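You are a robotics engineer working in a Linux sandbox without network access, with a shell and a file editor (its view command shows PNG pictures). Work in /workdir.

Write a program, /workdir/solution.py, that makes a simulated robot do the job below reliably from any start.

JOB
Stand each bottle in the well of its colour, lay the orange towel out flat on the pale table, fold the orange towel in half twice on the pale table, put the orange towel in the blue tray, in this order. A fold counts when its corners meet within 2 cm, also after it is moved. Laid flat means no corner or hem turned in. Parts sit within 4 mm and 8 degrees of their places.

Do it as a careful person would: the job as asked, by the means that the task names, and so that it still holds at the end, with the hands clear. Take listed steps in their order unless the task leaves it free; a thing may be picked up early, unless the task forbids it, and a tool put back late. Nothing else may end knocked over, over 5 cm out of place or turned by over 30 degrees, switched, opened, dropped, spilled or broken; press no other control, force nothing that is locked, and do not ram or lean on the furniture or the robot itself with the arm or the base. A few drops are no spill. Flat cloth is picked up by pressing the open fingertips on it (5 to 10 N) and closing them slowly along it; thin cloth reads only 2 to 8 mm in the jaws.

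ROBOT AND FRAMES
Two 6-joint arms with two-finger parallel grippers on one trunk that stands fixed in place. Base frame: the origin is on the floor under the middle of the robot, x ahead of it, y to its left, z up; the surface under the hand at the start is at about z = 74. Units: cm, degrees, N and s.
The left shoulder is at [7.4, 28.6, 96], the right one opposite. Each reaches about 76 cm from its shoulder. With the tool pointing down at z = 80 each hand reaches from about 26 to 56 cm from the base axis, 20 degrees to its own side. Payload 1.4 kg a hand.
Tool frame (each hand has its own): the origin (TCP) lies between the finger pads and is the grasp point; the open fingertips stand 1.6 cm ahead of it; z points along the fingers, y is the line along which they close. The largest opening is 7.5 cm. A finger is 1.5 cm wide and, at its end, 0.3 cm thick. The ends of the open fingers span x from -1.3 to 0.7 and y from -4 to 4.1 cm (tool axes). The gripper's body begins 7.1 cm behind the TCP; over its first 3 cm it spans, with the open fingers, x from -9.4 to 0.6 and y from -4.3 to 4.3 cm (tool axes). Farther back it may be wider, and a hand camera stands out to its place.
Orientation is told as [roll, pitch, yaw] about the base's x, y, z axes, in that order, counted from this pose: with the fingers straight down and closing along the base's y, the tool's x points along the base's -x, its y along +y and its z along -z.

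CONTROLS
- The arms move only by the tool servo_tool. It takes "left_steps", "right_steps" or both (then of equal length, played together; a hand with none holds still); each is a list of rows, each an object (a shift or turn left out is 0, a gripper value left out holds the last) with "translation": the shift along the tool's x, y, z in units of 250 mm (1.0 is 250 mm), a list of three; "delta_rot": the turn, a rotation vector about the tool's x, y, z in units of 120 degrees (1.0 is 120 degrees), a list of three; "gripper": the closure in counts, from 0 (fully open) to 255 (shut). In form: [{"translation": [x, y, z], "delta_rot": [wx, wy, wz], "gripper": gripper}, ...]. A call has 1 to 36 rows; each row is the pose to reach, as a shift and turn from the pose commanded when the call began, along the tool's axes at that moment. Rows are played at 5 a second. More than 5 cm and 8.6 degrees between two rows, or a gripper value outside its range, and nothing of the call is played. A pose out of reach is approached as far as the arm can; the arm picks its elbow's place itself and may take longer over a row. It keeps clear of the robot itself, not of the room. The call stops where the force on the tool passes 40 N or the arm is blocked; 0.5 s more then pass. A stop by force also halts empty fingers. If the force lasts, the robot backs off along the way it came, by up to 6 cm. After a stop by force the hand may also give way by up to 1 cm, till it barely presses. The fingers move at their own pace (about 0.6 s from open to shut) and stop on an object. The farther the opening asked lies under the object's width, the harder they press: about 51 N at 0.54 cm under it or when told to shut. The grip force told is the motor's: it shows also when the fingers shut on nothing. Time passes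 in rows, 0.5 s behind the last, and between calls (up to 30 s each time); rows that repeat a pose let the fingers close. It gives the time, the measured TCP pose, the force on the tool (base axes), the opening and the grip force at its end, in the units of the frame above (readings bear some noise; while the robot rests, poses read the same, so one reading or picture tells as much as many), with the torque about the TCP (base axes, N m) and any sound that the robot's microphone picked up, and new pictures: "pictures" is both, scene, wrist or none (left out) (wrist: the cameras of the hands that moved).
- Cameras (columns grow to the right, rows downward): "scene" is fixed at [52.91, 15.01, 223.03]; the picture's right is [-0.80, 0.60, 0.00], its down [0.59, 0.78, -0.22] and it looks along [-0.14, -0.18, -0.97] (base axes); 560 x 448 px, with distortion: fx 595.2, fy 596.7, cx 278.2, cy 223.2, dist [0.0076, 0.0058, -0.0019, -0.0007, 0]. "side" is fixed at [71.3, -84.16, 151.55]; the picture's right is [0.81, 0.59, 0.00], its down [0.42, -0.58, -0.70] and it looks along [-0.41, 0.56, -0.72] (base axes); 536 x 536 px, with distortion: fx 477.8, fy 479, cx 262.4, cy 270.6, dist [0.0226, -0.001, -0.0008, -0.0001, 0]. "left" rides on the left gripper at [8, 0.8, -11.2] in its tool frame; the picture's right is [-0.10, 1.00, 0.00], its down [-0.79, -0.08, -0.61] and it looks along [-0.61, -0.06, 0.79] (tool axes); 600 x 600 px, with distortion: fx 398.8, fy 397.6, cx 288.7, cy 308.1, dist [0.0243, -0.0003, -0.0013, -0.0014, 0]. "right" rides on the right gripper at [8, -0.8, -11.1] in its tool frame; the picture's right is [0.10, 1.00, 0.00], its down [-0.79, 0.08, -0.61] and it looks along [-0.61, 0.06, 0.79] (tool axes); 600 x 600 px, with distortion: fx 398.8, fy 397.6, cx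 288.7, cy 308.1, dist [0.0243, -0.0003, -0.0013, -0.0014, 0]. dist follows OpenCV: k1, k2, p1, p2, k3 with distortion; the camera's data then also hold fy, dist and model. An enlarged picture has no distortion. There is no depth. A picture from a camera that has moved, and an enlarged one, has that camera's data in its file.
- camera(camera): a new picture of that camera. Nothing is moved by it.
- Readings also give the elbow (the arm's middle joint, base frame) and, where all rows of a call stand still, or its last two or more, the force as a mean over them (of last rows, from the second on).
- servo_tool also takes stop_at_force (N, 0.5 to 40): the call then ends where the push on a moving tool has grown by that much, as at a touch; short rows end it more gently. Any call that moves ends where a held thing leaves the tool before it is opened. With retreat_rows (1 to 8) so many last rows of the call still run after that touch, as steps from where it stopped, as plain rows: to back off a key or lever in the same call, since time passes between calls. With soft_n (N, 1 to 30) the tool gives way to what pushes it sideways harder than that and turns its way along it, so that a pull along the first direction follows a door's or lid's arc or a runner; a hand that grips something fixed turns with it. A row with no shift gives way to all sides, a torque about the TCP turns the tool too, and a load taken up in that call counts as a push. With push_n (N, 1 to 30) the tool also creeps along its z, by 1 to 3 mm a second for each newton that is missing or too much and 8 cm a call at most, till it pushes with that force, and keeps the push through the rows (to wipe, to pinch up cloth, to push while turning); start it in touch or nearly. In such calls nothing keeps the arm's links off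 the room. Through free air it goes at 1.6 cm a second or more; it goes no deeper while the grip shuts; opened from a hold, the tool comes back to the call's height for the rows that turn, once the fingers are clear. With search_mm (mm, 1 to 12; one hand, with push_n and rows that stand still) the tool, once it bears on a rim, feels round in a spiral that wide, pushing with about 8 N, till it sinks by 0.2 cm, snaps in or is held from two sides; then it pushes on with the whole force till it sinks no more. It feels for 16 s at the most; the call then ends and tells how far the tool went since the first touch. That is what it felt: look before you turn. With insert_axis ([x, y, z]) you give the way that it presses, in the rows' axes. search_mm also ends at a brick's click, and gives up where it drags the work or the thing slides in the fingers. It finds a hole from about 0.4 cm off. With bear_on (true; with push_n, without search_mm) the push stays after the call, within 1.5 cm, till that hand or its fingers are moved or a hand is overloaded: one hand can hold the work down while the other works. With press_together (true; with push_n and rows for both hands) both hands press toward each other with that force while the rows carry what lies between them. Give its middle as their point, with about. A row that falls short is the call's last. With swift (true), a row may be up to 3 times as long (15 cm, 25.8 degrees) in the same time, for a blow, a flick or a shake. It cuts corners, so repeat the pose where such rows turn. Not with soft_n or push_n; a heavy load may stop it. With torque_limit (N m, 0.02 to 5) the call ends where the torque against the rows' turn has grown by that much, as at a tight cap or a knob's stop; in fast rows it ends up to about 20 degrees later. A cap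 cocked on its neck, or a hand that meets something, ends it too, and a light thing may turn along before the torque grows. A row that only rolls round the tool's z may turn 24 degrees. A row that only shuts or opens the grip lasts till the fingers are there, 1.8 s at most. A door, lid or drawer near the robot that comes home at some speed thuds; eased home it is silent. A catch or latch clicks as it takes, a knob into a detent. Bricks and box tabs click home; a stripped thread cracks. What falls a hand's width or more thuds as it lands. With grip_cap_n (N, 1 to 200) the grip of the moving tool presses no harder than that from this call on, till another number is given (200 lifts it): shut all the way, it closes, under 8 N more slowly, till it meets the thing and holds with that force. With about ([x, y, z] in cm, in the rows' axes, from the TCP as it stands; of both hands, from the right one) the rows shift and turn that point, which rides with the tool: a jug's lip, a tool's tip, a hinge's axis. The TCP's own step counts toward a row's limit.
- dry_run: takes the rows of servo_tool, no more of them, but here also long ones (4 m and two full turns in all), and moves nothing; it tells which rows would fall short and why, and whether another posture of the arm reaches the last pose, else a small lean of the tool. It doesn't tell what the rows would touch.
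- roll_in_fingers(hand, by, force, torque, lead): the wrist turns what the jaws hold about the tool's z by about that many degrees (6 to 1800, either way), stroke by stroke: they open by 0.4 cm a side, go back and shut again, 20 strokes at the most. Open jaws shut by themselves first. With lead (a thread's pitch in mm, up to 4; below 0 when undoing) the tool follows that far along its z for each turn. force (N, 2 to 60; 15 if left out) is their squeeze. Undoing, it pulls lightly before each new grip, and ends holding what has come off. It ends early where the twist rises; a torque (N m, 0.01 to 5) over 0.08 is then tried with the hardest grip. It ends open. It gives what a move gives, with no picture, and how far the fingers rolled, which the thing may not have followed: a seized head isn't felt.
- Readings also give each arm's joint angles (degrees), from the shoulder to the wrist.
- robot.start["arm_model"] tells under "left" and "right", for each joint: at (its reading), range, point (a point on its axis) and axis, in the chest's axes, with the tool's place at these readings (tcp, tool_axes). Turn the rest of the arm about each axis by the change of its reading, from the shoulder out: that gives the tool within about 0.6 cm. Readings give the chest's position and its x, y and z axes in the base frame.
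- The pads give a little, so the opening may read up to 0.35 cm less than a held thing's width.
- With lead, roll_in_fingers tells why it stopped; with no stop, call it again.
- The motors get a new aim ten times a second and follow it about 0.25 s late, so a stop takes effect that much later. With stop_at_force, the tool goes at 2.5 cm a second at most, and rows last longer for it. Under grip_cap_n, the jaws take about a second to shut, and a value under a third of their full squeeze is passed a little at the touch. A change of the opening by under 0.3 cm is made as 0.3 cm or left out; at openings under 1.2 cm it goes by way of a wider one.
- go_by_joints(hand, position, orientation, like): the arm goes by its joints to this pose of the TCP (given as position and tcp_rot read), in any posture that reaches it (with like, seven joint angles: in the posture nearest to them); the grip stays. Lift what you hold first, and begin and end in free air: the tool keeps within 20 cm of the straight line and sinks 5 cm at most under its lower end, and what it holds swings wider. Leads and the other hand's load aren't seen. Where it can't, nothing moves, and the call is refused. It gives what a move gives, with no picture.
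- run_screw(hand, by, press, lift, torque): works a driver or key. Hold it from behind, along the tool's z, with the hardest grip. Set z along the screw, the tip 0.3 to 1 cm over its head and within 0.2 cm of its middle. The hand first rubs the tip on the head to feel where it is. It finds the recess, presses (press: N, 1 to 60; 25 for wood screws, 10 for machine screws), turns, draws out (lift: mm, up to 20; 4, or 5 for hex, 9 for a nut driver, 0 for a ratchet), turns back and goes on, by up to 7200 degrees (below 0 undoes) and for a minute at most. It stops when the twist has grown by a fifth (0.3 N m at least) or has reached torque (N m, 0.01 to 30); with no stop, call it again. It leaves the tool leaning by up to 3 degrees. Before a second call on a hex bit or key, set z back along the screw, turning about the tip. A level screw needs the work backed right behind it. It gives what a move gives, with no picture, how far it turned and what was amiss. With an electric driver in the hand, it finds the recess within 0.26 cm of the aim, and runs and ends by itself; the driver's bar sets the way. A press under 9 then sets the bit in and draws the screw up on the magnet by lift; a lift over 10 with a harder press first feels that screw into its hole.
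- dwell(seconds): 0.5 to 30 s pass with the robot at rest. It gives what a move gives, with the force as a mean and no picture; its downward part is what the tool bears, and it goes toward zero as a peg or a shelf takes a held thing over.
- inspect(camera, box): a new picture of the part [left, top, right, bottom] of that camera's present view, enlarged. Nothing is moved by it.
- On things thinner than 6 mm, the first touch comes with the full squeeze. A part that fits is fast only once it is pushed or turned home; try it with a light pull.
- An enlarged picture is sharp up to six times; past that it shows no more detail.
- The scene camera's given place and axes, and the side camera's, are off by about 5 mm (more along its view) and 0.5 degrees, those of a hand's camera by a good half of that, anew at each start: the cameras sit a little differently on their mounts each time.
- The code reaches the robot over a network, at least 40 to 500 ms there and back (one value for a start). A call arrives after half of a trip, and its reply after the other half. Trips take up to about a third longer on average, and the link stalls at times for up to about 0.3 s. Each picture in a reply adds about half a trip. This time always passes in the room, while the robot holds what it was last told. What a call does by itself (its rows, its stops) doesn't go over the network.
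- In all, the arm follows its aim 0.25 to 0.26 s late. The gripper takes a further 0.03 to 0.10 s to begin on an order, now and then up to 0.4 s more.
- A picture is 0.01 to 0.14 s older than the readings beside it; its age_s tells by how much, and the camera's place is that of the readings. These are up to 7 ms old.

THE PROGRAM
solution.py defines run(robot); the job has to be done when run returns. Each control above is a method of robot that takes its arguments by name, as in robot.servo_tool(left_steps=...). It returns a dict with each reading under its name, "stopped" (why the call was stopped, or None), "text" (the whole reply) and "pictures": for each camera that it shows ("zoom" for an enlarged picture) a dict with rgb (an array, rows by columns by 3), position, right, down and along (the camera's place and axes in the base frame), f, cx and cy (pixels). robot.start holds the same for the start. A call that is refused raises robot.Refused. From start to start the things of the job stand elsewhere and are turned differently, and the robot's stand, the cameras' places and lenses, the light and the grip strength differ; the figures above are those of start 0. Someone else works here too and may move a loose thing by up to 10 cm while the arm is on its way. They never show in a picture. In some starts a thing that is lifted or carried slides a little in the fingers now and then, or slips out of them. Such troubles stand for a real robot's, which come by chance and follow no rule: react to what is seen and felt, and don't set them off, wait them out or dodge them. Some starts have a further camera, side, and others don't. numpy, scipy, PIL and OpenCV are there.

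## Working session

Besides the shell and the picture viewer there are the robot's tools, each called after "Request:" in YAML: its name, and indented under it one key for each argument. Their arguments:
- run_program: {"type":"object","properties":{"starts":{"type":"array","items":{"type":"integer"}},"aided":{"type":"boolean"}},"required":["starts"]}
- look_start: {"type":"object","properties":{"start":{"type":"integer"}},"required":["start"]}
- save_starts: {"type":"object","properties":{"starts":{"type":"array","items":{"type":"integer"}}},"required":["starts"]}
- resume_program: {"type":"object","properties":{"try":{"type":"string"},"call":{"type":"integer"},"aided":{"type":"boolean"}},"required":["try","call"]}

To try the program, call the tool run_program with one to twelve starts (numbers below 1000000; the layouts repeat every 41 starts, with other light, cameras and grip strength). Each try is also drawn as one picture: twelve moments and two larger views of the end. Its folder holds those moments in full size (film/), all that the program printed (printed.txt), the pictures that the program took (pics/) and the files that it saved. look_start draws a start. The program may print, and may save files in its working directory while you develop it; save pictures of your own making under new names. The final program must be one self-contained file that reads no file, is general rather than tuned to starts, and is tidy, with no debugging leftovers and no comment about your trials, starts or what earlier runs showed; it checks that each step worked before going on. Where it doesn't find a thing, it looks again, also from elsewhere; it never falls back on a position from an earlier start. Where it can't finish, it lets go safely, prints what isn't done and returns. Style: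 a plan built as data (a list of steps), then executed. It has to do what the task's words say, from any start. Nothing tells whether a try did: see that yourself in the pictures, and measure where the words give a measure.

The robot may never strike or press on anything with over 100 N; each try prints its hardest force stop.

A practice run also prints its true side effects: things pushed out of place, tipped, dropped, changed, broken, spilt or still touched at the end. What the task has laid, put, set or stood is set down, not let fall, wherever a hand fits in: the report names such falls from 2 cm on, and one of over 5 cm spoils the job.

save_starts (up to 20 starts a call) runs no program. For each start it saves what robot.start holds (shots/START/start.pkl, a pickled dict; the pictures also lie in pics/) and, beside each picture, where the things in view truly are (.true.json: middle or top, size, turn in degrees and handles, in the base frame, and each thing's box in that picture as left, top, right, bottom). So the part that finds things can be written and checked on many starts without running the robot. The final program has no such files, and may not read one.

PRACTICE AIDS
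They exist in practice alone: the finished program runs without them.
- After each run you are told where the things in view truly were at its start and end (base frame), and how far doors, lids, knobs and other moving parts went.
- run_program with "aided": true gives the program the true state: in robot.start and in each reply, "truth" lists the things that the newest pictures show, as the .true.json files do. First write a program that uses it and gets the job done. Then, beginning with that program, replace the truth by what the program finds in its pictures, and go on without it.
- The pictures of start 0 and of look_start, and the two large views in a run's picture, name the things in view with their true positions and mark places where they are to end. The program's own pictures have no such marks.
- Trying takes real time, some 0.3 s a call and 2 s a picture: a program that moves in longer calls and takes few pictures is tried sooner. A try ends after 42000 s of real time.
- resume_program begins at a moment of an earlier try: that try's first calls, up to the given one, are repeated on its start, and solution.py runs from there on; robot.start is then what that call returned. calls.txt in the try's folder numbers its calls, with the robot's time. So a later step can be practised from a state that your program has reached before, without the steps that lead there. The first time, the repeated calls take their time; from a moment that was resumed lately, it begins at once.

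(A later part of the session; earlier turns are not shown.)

```bash
cd /workdir && cat src/p8_towel.py
```

```text
# ---------------------------------------------------------------- laying the towel flat

WORK_AREA = Grid((17, -62), (70, 16), 4)
HIGH_REACH = 73.8


def survey_tray(rig, room):
    for _ in range(3):
        view = rig.look(TABLE.corners())
        with contextlib.suppress(Trouble):
            room.tray = find_tray(view, behind_arms(rig, view.table_points()))
            break
    return view


def survey_towel(rig, room, height=LAYER):
    """With the arms out of the way, find the tray and the towel's outline."""
    raise_hands(rig, room.obstacles())
    clear_view(rig, WORK_AREA.points(), room.obstacles())
    hidden = partial(behind_arms, rig)
    rough = find_towel(survey_tray(rig, room), hidden).points[::8]
    room.towel = find_towel(rig.look(np.vstack([rough + way for way in circle(3, count=8)])),
                            hidden, height)
    dbg_towel(room)  #dbg


def plan_lane(obstacles):
    """The room beside the flat towel where it fits best, and the frame of its near edge there."""
    x, y, facing = combinations((23, 25, 27), np.arange(-24, 3, 0.5), range(-16, 17, 4))
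    x += abs(facing) / 5
    hems = at_height(combinations(np.linspace(-3, 48, 35), TOWEL_WIDTH * np.r_[-0.5, 0.5]).T, 0)
    points = at_height(np.c_[x, y], BOARD_Z)[:, None] + hems @ turn_by(-facing[:, None] * UP)
    gap = np.min([box_distance(box, at_height(points, box.pose.p[2])).min(1) for box in obstacles], 0)
    best = np.argmin(np.maximum(6 - gap, 0) ** 2 + 99 * (gap < -0.4) + ((x - 23) / 2) ** 2
                     + ((y + 5) / 8) ** 2 + (facing / 8) ** 2)
    return gap[best], frame([x[best], y[best], TABLE_Z], facing[best])


def push_tray(rig, room, by):
    """Push the tray's outer wall: from within to move it aside, and from without to bring it back."""
    before, obstacles = room.tray.p, room.obstacles(but=["tray"])
    wall = -TRAY_SIZE[1] / 2 + 0.2 + 0.9 * np.sign(by)
    tips = placed(room.tray, [[0, wall + 2 * np.sign(by), 2], [0, wall - by, 2]])
    yaw, lean = combinations(bearing(room.tray.R[:, 1]) - np.r_[0, 180], range(-24, 25, 8))[..., None]
    ways = tip_pose(tips, attitude(yaw + [0, 0], lean))
    cost = (lean[:, 0] / 10) ** 2 + awkwardness(rig, "right", ways, obstacles, 7.0).max(1)
    cost += awkwardness(rig, "right", aloft(chosen(ways, np.s_[:, 0])), obstacles, 7.0)
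    dbg("push tray", by, cost.min(), yaw[cost.argmin()], lean[cost.argmin()])  #dbg
    if np.isinf(cost.min()):
        raise Trouble("the tray's wall is out of reach")
    start, end = (chosen(ways, (cost.argmin(), k)) for k in (0, 1))
    hover(rig, {"right": start}, room.obstacles(), 7.0)
    rig.go("right", start, stop_at_force=12)
    room.tray_shift += by
    rig.move({"right": [end, shifted(end, unit(start.p - end.p))]}, speed=5)
    rig.move({"right": [shifted(rig.arms["right"].aim, 4 * UP)]})
    survey_towel(rig, room)
    dbg("tray moved", (before - room.tray.p) @ room.tray.R)  #dbg
    room.tray_shift += np.clip((before - room.tray.p) @ room.tray.R[:, 1] / by - 1, -1, 0.3) * by


def spare_room(room, by=0.0):
    """The room beside the flat towel if the tray is moved aside by so much."""
    tray = slab(shifted(room.tray, -by * room.tray.R[:, 1]), TRAY_SIZE, 0.5)
    return plan_lane(room.obstacles(but=["tray"]) + [tray])[0]


def make_room(rig, room):
    """Move the tray aside as far as the towel needs, over bare table only."""
    need = next((by for by in (3, 4.5, 6, 7.5, 9) if spare_room(room, by) > 4.3), 10)
    beyond = TRAY_SIZE[1] / 2 + np.arange(3.0, need + 2)
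    rows = placed(room.tray, at_height(combinations(-beyond, range(-17, 18))[::-1].T, 0))
    clear_view(rig, rows, room.obstacles())
    view = rig.look(rows)
    taken = (sample(wooden(view), view.pixel(rows)) < 0.5) & view.shows(rows, 2) & ~behind_arms(rig, rows)
    blocked = beyond[taken.reshape(len(beyond), -1).mean(1) > 0.15] - TRAY_SIZE[1] / 2
    dbg("make room", need, taken.reshape(len(beyond), -1).mean(1))  #dbg
    by = np.min(blocked - 1.5, initial=need)
    if by < 1:
        raise Trouble("there is no bare table beside the tray")
    push_tray(rig, room, by)


def confirm_towel(rig, room, hand, point):
    """Make sure, by the camera of a hovering hand, that the towel still lies as it did at this point."""
    view, loop = rig.hand_view(hand), room.towel.points
    inward = unit(np.cross(UP, np.roll(loop, -8, 0) - np.roll(loop, 8, 0)))
    near = norm((loop - point)[:, :2]) < 9
    bare = wooden(view) & (tint(view)[..., 0] < 0.24)
    cloth = coloured(view, "orange") & (view.rgb[..., 0] > 110)
    for depth, wrong in ((2.5, bare), (-2.5, cloth)):
        probes = np.array([at_height(loop + depth * inward, z)[near] for z in (TABLE_Z, point[2])])
        seen = view.shows(probes).all(0)
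        dbg("confirm", hand, depth, seen.sum(), np.sum(sample(wrong, view.pixel(probes)).min(0) > 0.5))  #dbg
        if np.sum(sample(wrong, view.pixel(probes)).min(0) > 0.5) > 0.3 * seen.sum() + 3:
            raise Trouble("the towel is not where it was")


def take_corners(rig, room, corners, pinches, then, freedom):
    """Pinch up two corners of the towel; gives the hands' poses, and the points that they pinned."""
    cost, poses = plan_pinches(rig, pinches, room.obstacles(), freedom, then, play=3.3 * freedom)
    dbg("take corners", cost, {h: (yaw_of(p.R).round(), p.R[:, 2]) for h, p in poses.items()})  #dbg
    if np.isinf(cost):
        raise Trouble("the towel's corners are out of reach")
    hover(rig, poses, room.obstacles(), pinches["left"].opening)
    for hand, corner in zip(HANDS, corners):
        confirm_towel(rig, room, hand, at_height(corner, pinches[hand].anchor[2] + 0.8))
    pinned = pinch_cloth(rig, pinches, poses)
    dbg_hold(rig)  #dbg
    return poses, pinned


def corner_pairs(outline):
    """Pairs of a left and a right corner, the likeliest ends of a near, short edge first."""
    pairs = []
    for left, right in itertools.permutations(find_corners(outline), 2):
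        line, apart = edge_between(left.point, right.point), norm(left.point - right.point)
        facing = abs(bearing(line.R[:, 0]))
        if facing < 100 and 9 < apart < 36:
            cloth = local(line, outline.points)[:, 0]
            doubt = (np.sqrt(min(left.flaw, 16)) + np.sqrt(min(right.flaw, 16))
                     + max(facing - 30, 0) / 10 + line.p[0] / 4 + min(-cloth.min(), cloth.max()) / 3
                     + abs(apart - TOWEL_WIDTH) / (4 if apart < TOWEL_WIDTH else 2))
            pairs.append((doubt, left, right))
    return [pair[1:] for pair in sorted(pairs, key=lambda pair: pair[0])]


def open_edge(outline):
    """The left and right end of a short edge that lies open toward the robot, if there is one."""
    if area_within(outline.points) < 0.5 * TOWEL_LENGTH * TOWEL_WIDTH:
        return None
    for left, right in corner_pairs(outline):
        facing = bearing(left.point - right.point) - 90
        if (abs(norm(left.point - right.point) - TOWEL_WIDTH + 0.8) < 1.8 and abs(facing) < 45
                and all(corner.flaw < 6 and abs(wrapped(bearing(corner.inward) - facing + 45 * side)) < 20
                        for corner, side in ((left, 1), (right, -1)))):
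            return left.point, right.point
    return None


def tip_pinches(outline, tip, depth):
    """Pinches at a tip of the towel, and beside it in case it lies against something."""
    for steps in (0, 10, -10, 20, -20):
        loop = np.roll(outline.points, -norm(outline.points - tip).argmin() - steps, 0)
        inward = unit(np.cross(UP, loop[10] - loop[-10]))
        yield Pinch(loop[0] + depth * inward + 1.4 * UP, bearing(inward), 6.2, 8.0 if depth < 6.2 else 3.0)


def take_tip(rig, room, lane, hands, tips, depth=4.3):
    """Pinch up the first of these tips that is in reach; gives the hand and its yaw to the cloth."""
    for tip, hand in itertools.product(tips, hands):
        later = Pose(placed(lane, [15, 12 * HANDS[hand], 10]), lane.R @ turn("z", -18 * HANDS[hand]))
        for pinch in tip_pinches(room.towel, tip, depth + 0.5 * (room.misses % 3)):
            then = {hand: joined(later, inverted(frame(pinch.anchor, pinch.inward)))}
            # Only one way round leaves the wrist the turn that it needs to hang the towel up.
            cost, poses = plan_pinches(rig, {hand: pinch}, room.obstacles(), 12, then, [90 * HANDS[hand]])
            dbg("tip", hand, pinch.anchor, round(pinch.inward), cost)  #dbg
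            if np.isfinite(cost):
                hover(rig, poses, room.obstacles(), pinch.opening)
                room.misses += 1
                pinch_cloth(rig, {hand: pinch}, poses)
                room.misses = 0
                return hand, yaw_to_cloth(pinch, poses[hand])
    raise Trouble("no tip of the towel is in reach")


def tips_near(outline, spot, spread):
    """The outline's tips, those first that are likeliest the corner which is looked for at a spot."""
    return [corner.point for corner in sorted(find_corners(outline), key=lambda corner: (
        norm(corner.point - spot) / spread + np.sqrt(min(corner.flaw, 25))))]


# The yaw of a hand to cloth that it caught from below, and that so leaves it on its camera's side.
CAUGHT = 180
HANG_HEIGHT = 67.0


def hang(rig, room, lane, hand, yaw):
    """Let the towel hang from one hand alone, high over the lane."""
    other = opposite(hand)
    if rig.arms[other].opening < 3:
        rig.set_jaws([other], FULL_OPENING, rest=2)
    raise_hands(rig, room.obstacles(), [other])
    make_way(rig, other, room.obstacles() + [hanging_room(rig, hand)])
    over = partial(station, {hand: yaw}, Pose(lane.p * [1, 0.55, 1], lane.R), 15)
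    halfway = (rig.arms[hand].tip[2] - TABLE_Z + HANG_HEIGHT) / 2
    carry(rig, [over(halfway, 0, -110, 60, 45), over(HANG_HEIGHT, 0, -180, 40, 90)], room.obstacles(), speed=18)


def hanging_room(rig, hand):
    return Box(frame(rig.arms[hand].tip - 28 * UP, 0), 16 * UP, 9.0)


def level_poses(rig, hand, point, obstacles, places, lean, roll, dislike):
    """Nearly level poses that face a point from these places (back, down).

    dislike gives the cost of the bearing that they face.
    """
    yaw, more, twist = combinations(range(-140, 141, 10), (-20, -13, -6, 0, 6), (-30, -15, 0, 15, 30))
    R = attitude(yaw, lean + more) @ turn_by(np.outer(roll + twist, UP))
    poses = [Pose(point - back * heading(yaw) - down * UP, R) for back, down in places]
    motion = norm(inverse(hand, poses[0]) - inverse(hand, rig.arms[hand].aim))
    cost = dislike(yaw) + (more / 12) ** 2 + (twist / 25) ** 2 + (motion / 150) ** 2 + sum(
        awkwardness(rig, hand, pose, obstacles + [PLATE_BERTH, ball(shoulder(hand), 8.5)], FULL_OPENING)
        for pose in poses)
    k = cost.argmin(); dbg("level pose", hand, point, yaw[k], lean + more[k], roll + twist[k], cost[k])  #dbg
    if np.isinf(cost.min()):
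        raise Trouble("the hanging towel's end is out of reach")
    return [chosen(pose, cost.argmin()) for pose in poses]


def find_lowest(rig, room, hand):
    """The lowest point of the hanging towel, as a hand's camera sees it from two sides at its level."""
    top, obstacles = rig.arms[opposite(hand)].tip, room.obstacles()
    lowest, sights, barred = top - 49 * UP, [], []

    def tried_already(yaw):
        return sum((np.maximum(45 - abs(wrapped(yaw - bearing(way))), 0) / 12) ** 2
                   for way in barred + [ray for _, ray in sights[-1:]])

    for _ in range(6):
        pose, = level_poses(rig, hand, lowest, obstacles, [(15, -4)], 72, 0, tried_already)
        try:
            approach(rig, {hand: pose}, obstacles + [hanging_room(rig, opposite(hand))],
                     opening=FULL_OPENING, rest=1)
        except Trouble:
            dbg("BARRED", sys.exc_info()[1])  #dbg
            barred.append(pose.R[:, 2])
            continue
        sight = sight_lowest(rig.hand_view(hand))
        if not sight:
            lowest = top + 0.75 * (lowest - top)
        elif abs(sight[1][2]) > 0.22:
            lowest = lowest + 0.7 * (crossing([sight], lowest)[0] - lowest)
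        else:
            sights = sights[-1:] + [sight]
            lowest, miss = crossing(sights, lowest)
            dbg("lowest", lowest - top, miss, sight[1]); dbg("     ", *_true_towel())  #dbg
            if sights[0][1] @ sight[1] < 0.95 and miss < 1.3 and norm((lowest - top)[:2]) < 16:
                return lowest
        lowest = top + np.clip(lowest - top, [-10, -10, -55], [10, 10, -22])
    raise Trouble("the hanging towel's end cannot be made out")


def catch_lowest(rig, room, hand):
    """Take the lowest point of the hanging towel, which is always a corner.

    The hand comes with its camera up, so that its slanting fingers reach no cloth higher up.
    """
    top, obstacles = rig.arms[opposite(hand)].tip, room.obstacles()
    for attempt in range(3):
        goal = find_lowest(rig, room, hand) + (1.9 + 0.7 * attempt) * UP
        start, *way = level_poses(rig, hand, goal, obstacles, [(9, 2.5), (-0.3, 2.5), (-0.3, 0)], 80, 180,
                                  lambda yaw: heading(yaw) @ (goal - top) / 4)
        approach(rig, {hand: start}, obstacles + [hanging_room(rig, opposite(hand))])
        rig.go(hand, *way, speed=14)
        if PICS: rig.hand_view(hand)  #dbg
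        rig.set_jaws([hand], 0.0)
        for _ in range(3):
            rig.call("dwell", seconds=0.8)
            if rig.arms[hand].opening < 1:
                break
        if PICS: rig.hand_view(hand); dbg("caught", hand_span(rig), rig.arms[hand].opening, *_true_towel())  #dbg
        if hand in holding(rig):
            return
        rig.go(hand, start, opening=FULL_OPENING)
    raise Trouble(f"the {hand} hand missed the hanging towel's end")


def tip_over(rig, room, lane, yaws, high):
    """Turn the towel that hangs from the high hand end over end, with the other hand at its foot."""
    length = 0.92 * hand_span(rig)
    span = max(0.54 * length, 19)
    top, drop = HANG_HEIGHT - 5, np.sqrt(max(length ** 2 - span ** 2, 0))
    first, last = (station(yaws, shifted(lane, HANDS[hand] * (6 - span / 2) * lane.R[:, 1]), 15,
                           paired(hand, top, top - drop), span, paired(hand, -140, -60), 60,
                           paired(hand, 70, 30)) for hand in (high, opposite(high)))
    level = station(yaws, lane, 13, top - drop / 2, max(length, span), -90, 60, 30)
    if PICS: carry(rig, [first, level], room.obstacles(), speed=18); dbg_side(rig, 32)  #dbg
    if PICS: return carry(rig, [last], room.obstacles(), speed=18)  #dbg
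    carry(rig, [first, level, last], room.obstacles(), speed=18)


# Speed, rest and places (ahead, height) that lay a hanging towel away from the robot. Its free end
# has to touch down slowly and at a flat angle, or the hem gets tucked under.
LAYING_AWAY = [(12, 4, [(1.5, 45.5)]), (6, 0, [(3, 44.5), (18, 37.5)]), (15, 0, [(26, 28), (33, 17), (37, 5)])]


def take_next_tip(rig, room, lane, hands, spot):
    """Let the first of these hands go, and pinch up the tip of the towel that lies near a spot."""
< truncated lines 291-395 >
...DS.items()))
    carry(rig, [over(26, 47, span, 0, 60), over(reach, 45.5, span, 0, 60)], obstacles, speed=16, rest=4)
    carry(rig, [over(reach - back, height, span, 0, 60) for back, height in ((0, 43.3), (3, 41.3), (7, 38.5))],
          obstacles, speed=6)
    carry(rig, [over(reach - 19, 27, span, -10, 45), over(max(reach - 30, 11), 16, span, -20, 30),
                over(6.5, 7, span, -SPLAY, 20), over(0.5, 1.6, span, -SPLAY, 15)],
          obstacles + [PLATE_BERTH._replace(rounding=3.8)], speed=11)
    dbg_hold(rig)  #dbg
    let_go(rig, {hand: -lane.R @ heading(-side * SPLAY) for hand, side in HANDS.items()},
           obstacles, (0.7, 1.8))


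def flatten_towel(rig, room):
    """Hanging free opens one end of the towel, so it is laid out one way and then the other."""
    lane, edge = plan_lane(room.obstacles())[1], room.laid != "folded" and open_edge(room.towel)
    room.tries["edge"] += 1
    if edge and room.tries["edge"] == 2:
        slide_towel(rig, room, edge_between(*edge), [0], [6],
                    [spots_at((5, aside), (5, -aside)) for aside in (11, 9)])
        survey_towel(rig, room)
        return
    if edge and room.tries["edge"] < 5:
        yaws, span = lift_edge(rig, room, lane, edge)
        lay_out = draw_out if room.laid is shake_out else shake_out
    else:
        unfolding, room.laid = room.laid == "folded", None
        yaws, span = take_short_edge(rig, room, lane, unfolding)
        lay_out = shake_out
    room.laid, room.tries["edge"] = lay_out, 0
    lay_out(rig, room, lane, yaws, span)
    dbg("LAID", lay_out.__name__)  #dbg
    survey_towel(rig, room)


def lies_flat(room):
    sharp = [corner for corner in find_corners(room.towel) if corner.flaw < 8]
    return len(sharp) == 4 and has_size(room, WHOLE_WIDTH, WHOLE_LENGTH, 1.2)


# ---------------------------------------------------------------- folding and putting away

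WHOLE_LENGTH, WHOLE_WIDTH = (43.5, 46.2), (27.8, 31.6)
HALF_LENGTH, HALF_WIDTH = (20.0, 23.8), (11.5, 16.5)

# Speed, rest and places (ahead, height, lean) that lay the towel down when it hangs by its middle.
# The hands lean so far that the bend under them makes up for the bend at the table.
LAYING_BACK = [(12, 4, [(39, 23, (85, 80))]), (6, 0, [(37, 21.8, (85, 80)), (24, 15.3, (85, 80))]),
               (12, 0, [(16, 7, 40), (10, 2, 25)])]
TUNE = dict(leans=(-30, 15, 0), stretch=0.6, bite=2.0, high=12, aside=0)


def plan_slide(rig, obstacles, now, goal, spots):
    """The cost and the hands' ways for sliding the towel by two spots on it."""
    twist = wrapped(bearing(goal.R[:, 0]) - bearing(now.R[:, 0]))
    yaw, lean, later = combinations(range(-180, 180, 15), *[range(-30, 31, 15)] * 2)[..., None]
    shares = np.linspace(0, 1, 7)
    frames = Pose(now.p + np.minimum(2 * shares[:, None], 1) * (goal.p - now.p),
                  turn("z", shares * twist) @ now.R)
    R = attitude(yaw + shares * twist, lean + shares * (later - lean))
    ways = {hand: tip_pose(frames.p + frames.R @ spot, R) for hand, spot in spots.items()}
    return best_pair(ways, {
        hand: (np.hypot(lean, later)[:, 0] / 30) ** 2
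        + awkwardness(rig, hand, way, obstacles, 6.0).max(1)
        + awkwardness(rig, hand, aloft(chosen(way, np.s_[:, 0])), obstacles, 6.0)
        for hand, way in ways.items()})


def slide_towel(rig, room, now, twists, places, holds):
    """Press open fingers on the towel and slide it, with the first of these choices that will do."""
    obstacles = room.obstacles()
    lane = plan_lane(obstacles)[1]
    for twist, ahead, spots in itertools.product(twists, places, holds):
        goal = Pose(placed(lane, [ahead, 0, 0]), lane.R @ turn("z", twist))
        cost, ways = plan_slide(rig, obstacles, now, goal, spots)
        dbg("slide", spots, twist, cost, {h: (yaw_of(w.R)[[0, -1]], w.R[[0, -1], 2, 0]) for h, w in ways.items()})  #dbg
        if np.isfinite(cost):
            break
    else:
        raise Trouble("the towel cannot be slid from where it lies")
    hover(rig, {hand: chosen(way, 0) for hand, way in ways.items()}, obstacles, 6.0)
    rig.travel({hand: [chosen(way, 0)] for hand, way in ways.items()}, speed=8, loaded=True)
    rig.travel({hand: [chosen(way, k) for k in (0, 0, 0, *range(len(way.p)))]
                for hand, way in ways.items()}, speed=5, push_n=2)
    rig.move({hand: [shifted(rig.arms[hand].aim, 2.5 * UP)] for hand in ways})


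def spots_at(left, right):
    return {"left": at_height(left, 2 * LAYER), "right": at_height(right, 2 * LAYER)}


def turn_towel(rig, room):
    """Slide the halved towel round, so that its hems lie to the right."""
    sheet = fit_sheet(room.towel)
    facing = bearing(sheet.pose.R[:, 0]) - 90 * (sheet.sides[0] < sheet.sides[1])
    slide_towel(rig, room, frame(sheet.pose.p, facing), (-92, -80), (18.5, 15.5),
                [spots_at((-7.5, aside), (7.5, -aside)) for aside in (10.5, 7.5)])
    survey_towel(rig, room, 2 * LAYER)


def plan_middle(rig, room, lane):
    """The cost, the ends of the line where the crease is to be, and the pinches and poses there."""
    corners, (ahead, height, lean) = fit_sheet(room.towel).corners, LAYING_BACK[-1][2][-1]
    # The far hem hung free, and so lies straightest.
    sides = corners[:2] - corners[[3, 2]]
    ends = corners[[3, 2]] + np.maximum(norm(sides) / 2, 22.6)[:, None] * unit(sides)
    line, aside = edge_between(*ends), norm(ends[0] - ends[1]) / 2 - 2
    pinches = {hand: Pinch(placed(line, [2.5, side * aside, LAYER]), bearing(line.R[:, 0]), 5.0, 0, 0)
               for hand, side in HANDS.items()}
    goal = Pose(placed(lane, [ahead, 0, height]), lane.R @ turn("y", -lean))
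    cost, poses = plan_pinches(rig, pinches, room.obstacles(), 0.5,
                               dict.fromkeys(HANDS, joined(goal, inverted(line))))
    dbg("plan middle", cost, line.p, {h: (yaw_of(p.R).round(), p.R[:, 2]) for h, p in poses.items()})  #dbg
    return cost, ends, pinches, poses


def take_middle(rig, room, lane):
    """Pinch up both ends of the towel's middle line; gives the hands' yaws and that line."""
    if plan_middle(rig, room, lane)[0] > 16:
        slide_towel(rig, room, fit_sheet(room.towel).pose, [0], [16],
                    [spots_at((-back, 9.5), (-back, -9.5)) for back in (13.5, 9)])
        survey_towel(rig, room)
    cost, ends, pinches, poses = plan_middle(rig, room, lane)
    if np.isinf(cost):
        raise Trouble("the towel's middle is out of reach")
    hover(rig, poses, room.obstacles(), pinches["left"].opening)
    for hand, point in zip(HANDS, ends):
        confirm_towel(rig, room, hand, point + 1.4 * UP)
        descend(rig, hand, shifted(poses[hand], UP), 0.15)
    pinned = pinch_cloth(rig, pinches, {hand: shifted(arm.aim, -UP) for hand, arm in rig.arms.items()}, True)
    dbg("pinned", {h: local(edge_between(*ends), p) for h, p in pinned.items()}, [a.opening for a in rig.arms.values()]); dbg_hold(rig, True)  #dbg
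    return {hand: yaw_to_cloth(pinches[hand], poses[hand]) for hand in HANDS}, edge_between(*ends)


def halve_towel(rig, room):
    """Lift the towel by its middle till the halves hang together, and draw them back to the robot."""
    obstacles = room.obstacles()
    lane = plan_lane(obstacles)[1]
    yaws, line = take_middle(rig, room, lane)
    over, span, room.laid = partial(station, yaws), hand_span(rig) + 0.4, "folded"
    stations = [over(line, 0, 12, span, 0, 25), over(line, 0, 23.5, span, 0, 25, 20)]
    for speed, rest, places in LAYING_BACK:
        stations += [over(lane, ahead, height, span, 0, 30, lean) for ahead, height, lean in places]
        carry(rig, stations, obstacles, 9, speed=speed, rest=rest)
        dbg_side(rig, 18)  #dbg
        stations = []
    let_go(rig, dict.fromkeys(HANDS, -lane.R[:, 0]), obstacles)
    survey_towel(rig, room, 2 * LAYER)


def take_layers(rig, room, corners):
    """Pinch up both layers at the halved towel's near corners; gives the poses and the pinned points."""
    near = edge_between(*corners)
    pinches = {hand: Pinch(corner + near.R @ [4.6, inset, 2 * LAYER], bearing(near.R[:, 0]), 6.7, 6.5)
               for hand, corner, inset in zip(HANDS, corners, (-2.8, 2.5))}
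    poses, pinned = take_corners(rig, room, corners, pinches, None, 1.5)
    dbg("layers", [a.opening for a in rig.arms.values()], [(pinned[h] - c) @ near.R for h, c in zip(HANDS, corners)])  #dbg
    if min(arm.opening for arm in rig.arms.values()) < 0.42:
        raise Trouble("a layer of the towel was left behind")
    return poses, pinned


def quarter_towel(rig, room):
    """Hang the halved towel up by its near edge, lay it away upside down, and fold that edge back.

    The inner layer of a fold has length to spare. Hanging lets half of that slip to the lower edge.
    The hands turn about the line between them only, or the edge would go slack and ruck up.
    """
    sheet, obstacles = fit_sheet(room.towel), room.obstacles()
    corners, near = sheet.corners[:2], edge_between(*sheet.corners[:2])
    poses, pinned = take_layers(rig, room, corners)
    held, span = edge_between(*pinned.values()), norm(pinned["left"] - pinned["right"]) + TUNE["stretch"]

    def sweep(line, places, lean=0.0, **options):
        R = line.R @ turn("y", -lean) @ held.R.T
        carry(rig, [({hand: Pose(placed(line, [ahead, side * span / 2, height]), R @ poses[hand].R)
                      for hand, side in HANDS.items()}, 5) for ahead, height in places], obstacles, 0.05, **options)

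    sweep(held, [(3, 10), (4, 20)], speed=14)
    for lean in TUNE["leans"]:
        sweep(near, [(6, 26), (-3, 27.3)], lean, speed=12, rest=4)
        dbg_side(rig, 18)  #dbg
        sweep(near, [(-1.5, 26.2), (13, 19)], lean, speed=6)
        sweep(near, [(16.5, 14), (17.5, 10)], speed=10)
        view = rig.look(placed(near, rectangle(30, 34) + [8, 0, 0]))
        dbg("ZLAY", lean, *_true_towel())  #dbg
    free = find_free_edge(find_towel(view, partial(behind_arms, rig), 2 * LAYER), near, sheet.sides[2] + 0.3)
    dbg("free edge", local(near, free.p), bearing(free.R[:, 0]) - bearing(near.R[:, 0]))  #dbg
    dbg_side(rig, 18)  #dbg
    width = max(sheet.sides[0], sheet.sides[2] - 0.5)
    end = edge_between(*(placed(free, (pinned[hand] - corner) @ near.R + [short, side * width / 2, 0])
                         for (hand, side), corner, short in zip(HANDS.items(), corners, (0.7, 1.5))))
    sweep(end, [(8, 10), (5, 8.5), (2, 4.5)], speed=10)
    sweep(end, [(0, 0.8 + 4 * LAYER)], speed=5)
    dbg_hold(rig, True)  #dbg
    let_go(rig, dict.fromkeys(HANDS, -free.R[:, 0]), obstacles, (2.2, 3.3))
    room.packet_facing = bearing(-free.R[:, 0])
    survey_towel(rig, room, 4 * LAYER)


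def has_size(room, across, ahead, ragged=2.4):
    """Whether the towel is a neat rectangle whose sides are within these bounds."""
    sheet = fit_sheet(room.towel)
    least, most = np.transpose(2 * [across, ahead])
    return sheet.ragged < ragged and np.all((least < sheet.sides) & (sheet.sides < most))


def is_turned(room):
    return has_size(room, HALF_LENGTH, WHOLE_WIDTH)


def is_halved(room):
    return has_size(room, WHOLE_WIDTH, HALF_LENGTH) or is_turned(room)


def is_quartered(room, ragged=2.4):
    return has_size(room, HALF_LENGTH, HALF_WIDTH, ragged) or has_size(room, HALF_WIDTH, HALF_LENGTH, ragged)


def is_stowed(room):
    inside = np.all(abs(local(room.tray, room.towel.points))[:, :2] < TRAY_SIZE[:2] / 2)
    return inside and is_quartered(room, 4)


def tray_walls(tray):
    length, width, height = TRAY_SIZE
    return [slab(shifted(tray, tray.R @ [x * length / 2, y * width / 2, 0]),
                 np.array([abs(y) * length, abs(x) * width, height]) + 0.2)
            for x, y in ((1, 0), (-1, 0), (0, 1), (0, -1))]


def find_spine(room):
    """The frame of the folded towel's second crease, facing inward."""
    corners = fit_sheet(room.towel).corners
    return max((edge_between(corners[k - 1], corners[k]) for k in range(4)),
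               key=lambda edge: edge.R[:, 0] @ heading(room.packet_facing))


def take_spine(rig, room, spine):
    """Nip the folded towel's second crease like a book's spine; gives the hand's yaw to it.

    A deeper bite would take in more of the upper half than of the lower, and drag it askew.
    """
    hand, obstacles, widths = "right", room.obstacles(), np.r_[np.arange(6.5, 1.2, -0.5), 0]
    pinch = Pinch(placed(spine, [TUNE["bite"], TUNE["aside"], 5.8]), bearing(spine.R[:, 0]), widths[0], 56.0)
    cost, poses = plan_pinches(rig, {hand: pinch}, obstacles, 4, yaws=[-90])
    dbg("spine", cost, yaw_of(poses[hand].R), poses[hand].R[:, 2])  #dbg
    if np.isinf(cost):
        raise Trouble("the folded towel is out of reach")
    hover(rig, poses, obstacles, pinch.opening)
    confirm_towel(rig, room, hand, spine.p + 3.5 * UP)
    descend(rig, hand, poses[hand], 0.2)
    aim = rig.arms[hand].aim
    rig.move({hand: [closed_to(pinch, aim, max(width, 1)) for width in widths]}, opening=widths)
    check_hold(rig, [hand])
    dbg_hold(rig)  #dbg
    return yaw_to_cloth(pinch, aim)


def put_in_tray(rig, room):
    """Tow the folded towel over the tray's rim by its spine: hanging free would fan out its corners."""
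    if abs(wrapped(room.packet_facing - 100)) > 35:
        now = frame(fit_sheet(room.towel).pose.p, bearing(-find_spine(room).R[:, 0]))
        slide_towel(rig, room, now, (-75, -60), (15, 18), [{"right": np.array([0, 0, 4 * LAYER])}])
        room.packet_facing = 110
        survey_towel(rig, room, 4 * LAYER)
    spine = find_spine(room)
    yaw = take_spine(rig, room, spine)
    middle = Pose(placed(spine, [7.3, 0, 0]), spine.R)

    def towed(line, ahead, height, tilt):
        R = line.R @ attitude(yaw, 0, -np.sign(yaw) * tilt)
        return {"right": Pose(placed(line, [ahead - 5.8, TUNE["aside"], height]), R)}, 12

    for _ in range(3):
        tray = room.tray
        goal = frame(tray.p, 90 + 0.65 * bearing(tray.R[:, 0]))
        way, twist = placed(goal, [25, 0, 0]) - middle.p, turn_vector(goal.R @ middle.R.T)
        # The towel is pulled as early in its turn as can be, and pushed as late.
        frames = [Pose(middle.p + np.minimum(share * way, share ** 2 * way),
                       turn_by(share * twist) @ middle.R) for share in np.linspace(0, 1, 5)]
        middle = frames[-1]
        carry(rig, [towed(line, 0, 2.6, 20) for line in frames], room.obstacles(), speed=5)
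        survey_tray(rig, room)
        if norm(room.tray.p - tray.p) < 2:
            break
    obstacles, room.packet_facing = room.obstacles(but=["tray"]) + tray_walls(room.tray), 90
    high = TUNE["high"]
    carry(rig, [towed(goal, *place) for place in ((21.3, high, 10), (15, high + 0.5, 6), (7.5, high, 6))],
          obstacles, speed=7)
    dbg_side(rig, 18)  #dbg
    carry(rig, [towed(goal, *place) for place in ((4, 0.6 * high, 6), (0, 2.6, 10))], obstacles, speed=7)
    dbg_side(rig, 18)  #dbg
    rig.set_jaws(["right"], [1.5, 2.5, 3.5, 4.5])
    survey_towel(rig, room, 4 * LAYER)
```

```bash
cd /workdir && sed -n 288,400p src/p8_towel.py
```

```text
def take_next_tip(rig, room, lane, hands, spot):
    """Let the first of these hands go, and pinch up the tip of the towel that lies near a spot."""
    let_go(rig, {hands[0]: lane.R[:, 0]}, room.obstacles())
    clear_view(rig, spot + circle(12), room.obstacles(), hands)
    room.towel = find_towel(rig.look_around(spot, 26), partial(behind_arms, rig))
    dbg_side(rig)  #dbg
    tips = [tip for tip in tips_near(room.towel, spot, 2.5) if norm(tip - spot) < 15]
    return take_tip(rig, room, lane, hands, tips[:2])


def trail_corner(rig, room, lane, hand):
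    """Trail a caught corner out and pinch it from the table, so that the towel hangs open from it."""
    hang(rig, room, lane, hand, CAUGHT)
    carry(rig, [station({hand: CAUGHT}, lane, ahead, height, 12, -150, 60, lean) for ahead, height, lean
                in ((9, 42, 45), (8, 19, 40), (19, 12, 35), (30, 3, 25))], room.obstacles(), speed=17)
    spot = at_height(rig.arms[hand].tip, TABLE_Z) + 2 * lane.R[:, 0]
    return take_next_tip(rig, room, lane, [hand, opposite(hand)], spot)


def exchange_corner(rig, room, lane, yaws, hand):
    """Lay a hand's end of the diagonal away, and take the corner beside the other end; gives its yaw."""
    pair = partial(paired, hand)
    for speed, rest, places in LAYING_AWAY:
        carry(rig, [station(yaws, lane, pair(ahead, 9), pair(height + 1, 9), 24, pair(-130, -50), 60, pair(45, 0))
                    for ahead, height in places], room.obstacles(), speed=speed, rest=rest)
    return take_next_tip(rig, room, lane, [hand], placed(lane, [8, 12 * HANDS[hand], 0]))[1]


def stretch(rig, room, lane, yaws):
    """Lift the towel and draw it taut between the hands; gives the span for that."""
    over, slack = partial(station, yaws, lane, 12), max(0.85 * hand_span(rig), 17)
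    carry(rig, [over(24, slack, -SPLAY, 60), over(42, slack, -10, 60)], room.obstacles())
    carry(rig, [over(42, 52, -35, 60)], room.obstacles(), stop_at_force=7)
    dbg("span", slack, hand_span(rig) - 0.7)  #dbg
    dbg_side(rig, 32)  #dbg
    return hand_span(rig) - 0.7


def take_short_edge(rig, room, lane, unfolding):
    """Go from corner to corner of the crumpled towel, up to a short edge; gives the yaws and span.

    The hand that came second leads the next time, since its side of the towel hangs out best.
    """
    spot = placed(lane, [5, 12 * HANDS[room.lead], 0])
    tips = tips_near(room.towel, spot, 9) + list(room.towel.points[::30])
    # With both fingertips on the cloth, a pinch takes the top layer alone and so undoes folds.
    high, yaw = take_tip(rig, room, lane, [room.lead, opposite(room.lead)], tips, 7.2 if unfolding else 4.3)
    mishaps = 0
    for _ in range(7):
        low = room.lead = opposite(high)
        dbg_cap()  #dbg
        yaws = {high: yaw, low: CAUGHT}
        try:
            hang(rig, room, lane, high, yaw)
            catch_lowest(rig, room, low)
            diagonal = hand_span(rig) > 43.5
            tip_over(rig, room, lane, yaws, high)
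            if not diagonal:
                high, yaw = low, CAUGHT
                high, yaw = trail_corner(rig, room, lane, low)
                continue
            yaws[low] = exchange_corner(rig, room, lane, yaws, low)
            span = stretch(rig, room, lane, yaws)
            if 20.5 < span < 31.5:
                return yaws, span
        except Trouble:
            dbg("MISHAP", sys.exc_info()[1])  #dbg
            mishaps += 1
            if mishaps > 2 or high not in holding(rig):
                raise
    raise Trouble("no short edge of the towel came to hand")


def shake_out(rig, room, lane, yaws, span):
    """Lay the hanging towel away from the robot, so that its free end lies open."""
    for speed, rest, places in LAYING_AWAY:
        carry(rig, [station(yaws, lane, *place, span, 0, 60) for place in places], room.obstacles(),
              speed=speed, rest=rest)
    let_go(rig, dict.fromkeys(yaws, -lane.R[:, 0]), room.obstacles())


def hand_span(rig):
    return norm(rig.arms["left"].tip - rig.arms["right"].tip)


def lift_edge(rig, room, lane, corners):
    """Lift the towel by the corners of its near edge; gives the hands' yaws, and their span when taut."""
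    line, pinches, then = edge_between(*corners), {}, {}
    for (hand, side), corner in zip(HANDS.items(), corners):
        anchor = corner + line.R @ [3.5, -2.7 * side, LAYER]
        pinches[hand] = Pinch(anchor, bearing(line.R[:, 0]) - side * SPLAY, 5.8, 1.5)
        end = Pose(placed(lane, local(line, anchor) + 3 * UP), lane.R)
        then[hand] = joined(end, inverted(Pose(anchor, line.R)))
    poses, pinned = take_corners(rig, room, corners, pinches, then, 6)
    yaws = {hand: yaw_to_cloth(pinches[hand], poses[hand]) for hand in HANDS}
    span = TOWEL_WIDTH + 0.8 - (corners[0] - pinned["left"] + pinned["right"] - corners[1]) @ line.R[:, 1]
    carry(rig, [station(yaws, line, 4, 9, span, -SPLAY, 30), station(yaws, line, 8, 28, span, -SPLAY / 2, 45)],
          room.obstacles(), speed=16)
    return yaws, span


def draw_out(rig, room, lane, yaws, span):
    """Set the hanging towel's free end down far away, and draw the rest back to the robot."""
    over, obstacles = partial(station, yaws, lane), room.obstacles()
    reach = next(ahead for ahead in np.arange(52, 0, -0.5) if all(
        norm((placed(lane, [ahead, side * span / 2, 0]) - shoulder(hand))[:2]) < HIGH_REACH
        for hand, side in HANDS.items()))
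    carry(rig, [over(26, 47, span, 0, 60), over(reach, 45.5, span, 0, 60)], obstacles, speed=16, rest=4)
    carry(rig, [over(reach - back, height, span, 0, 60) for back, height in ((0, 43.3), (3, 41.3), (7, 38.5))],
          obstacles, speed=6)
    carry(rig, [over(reach - 19, 27, span, -10, 45), over(max(reach - 30, 11), 16, span, -20, 30),
                over(6.5, 7, span, -SPLAY, 20), over(0.5, 1.6, span, -SPLAY, 15)],
```

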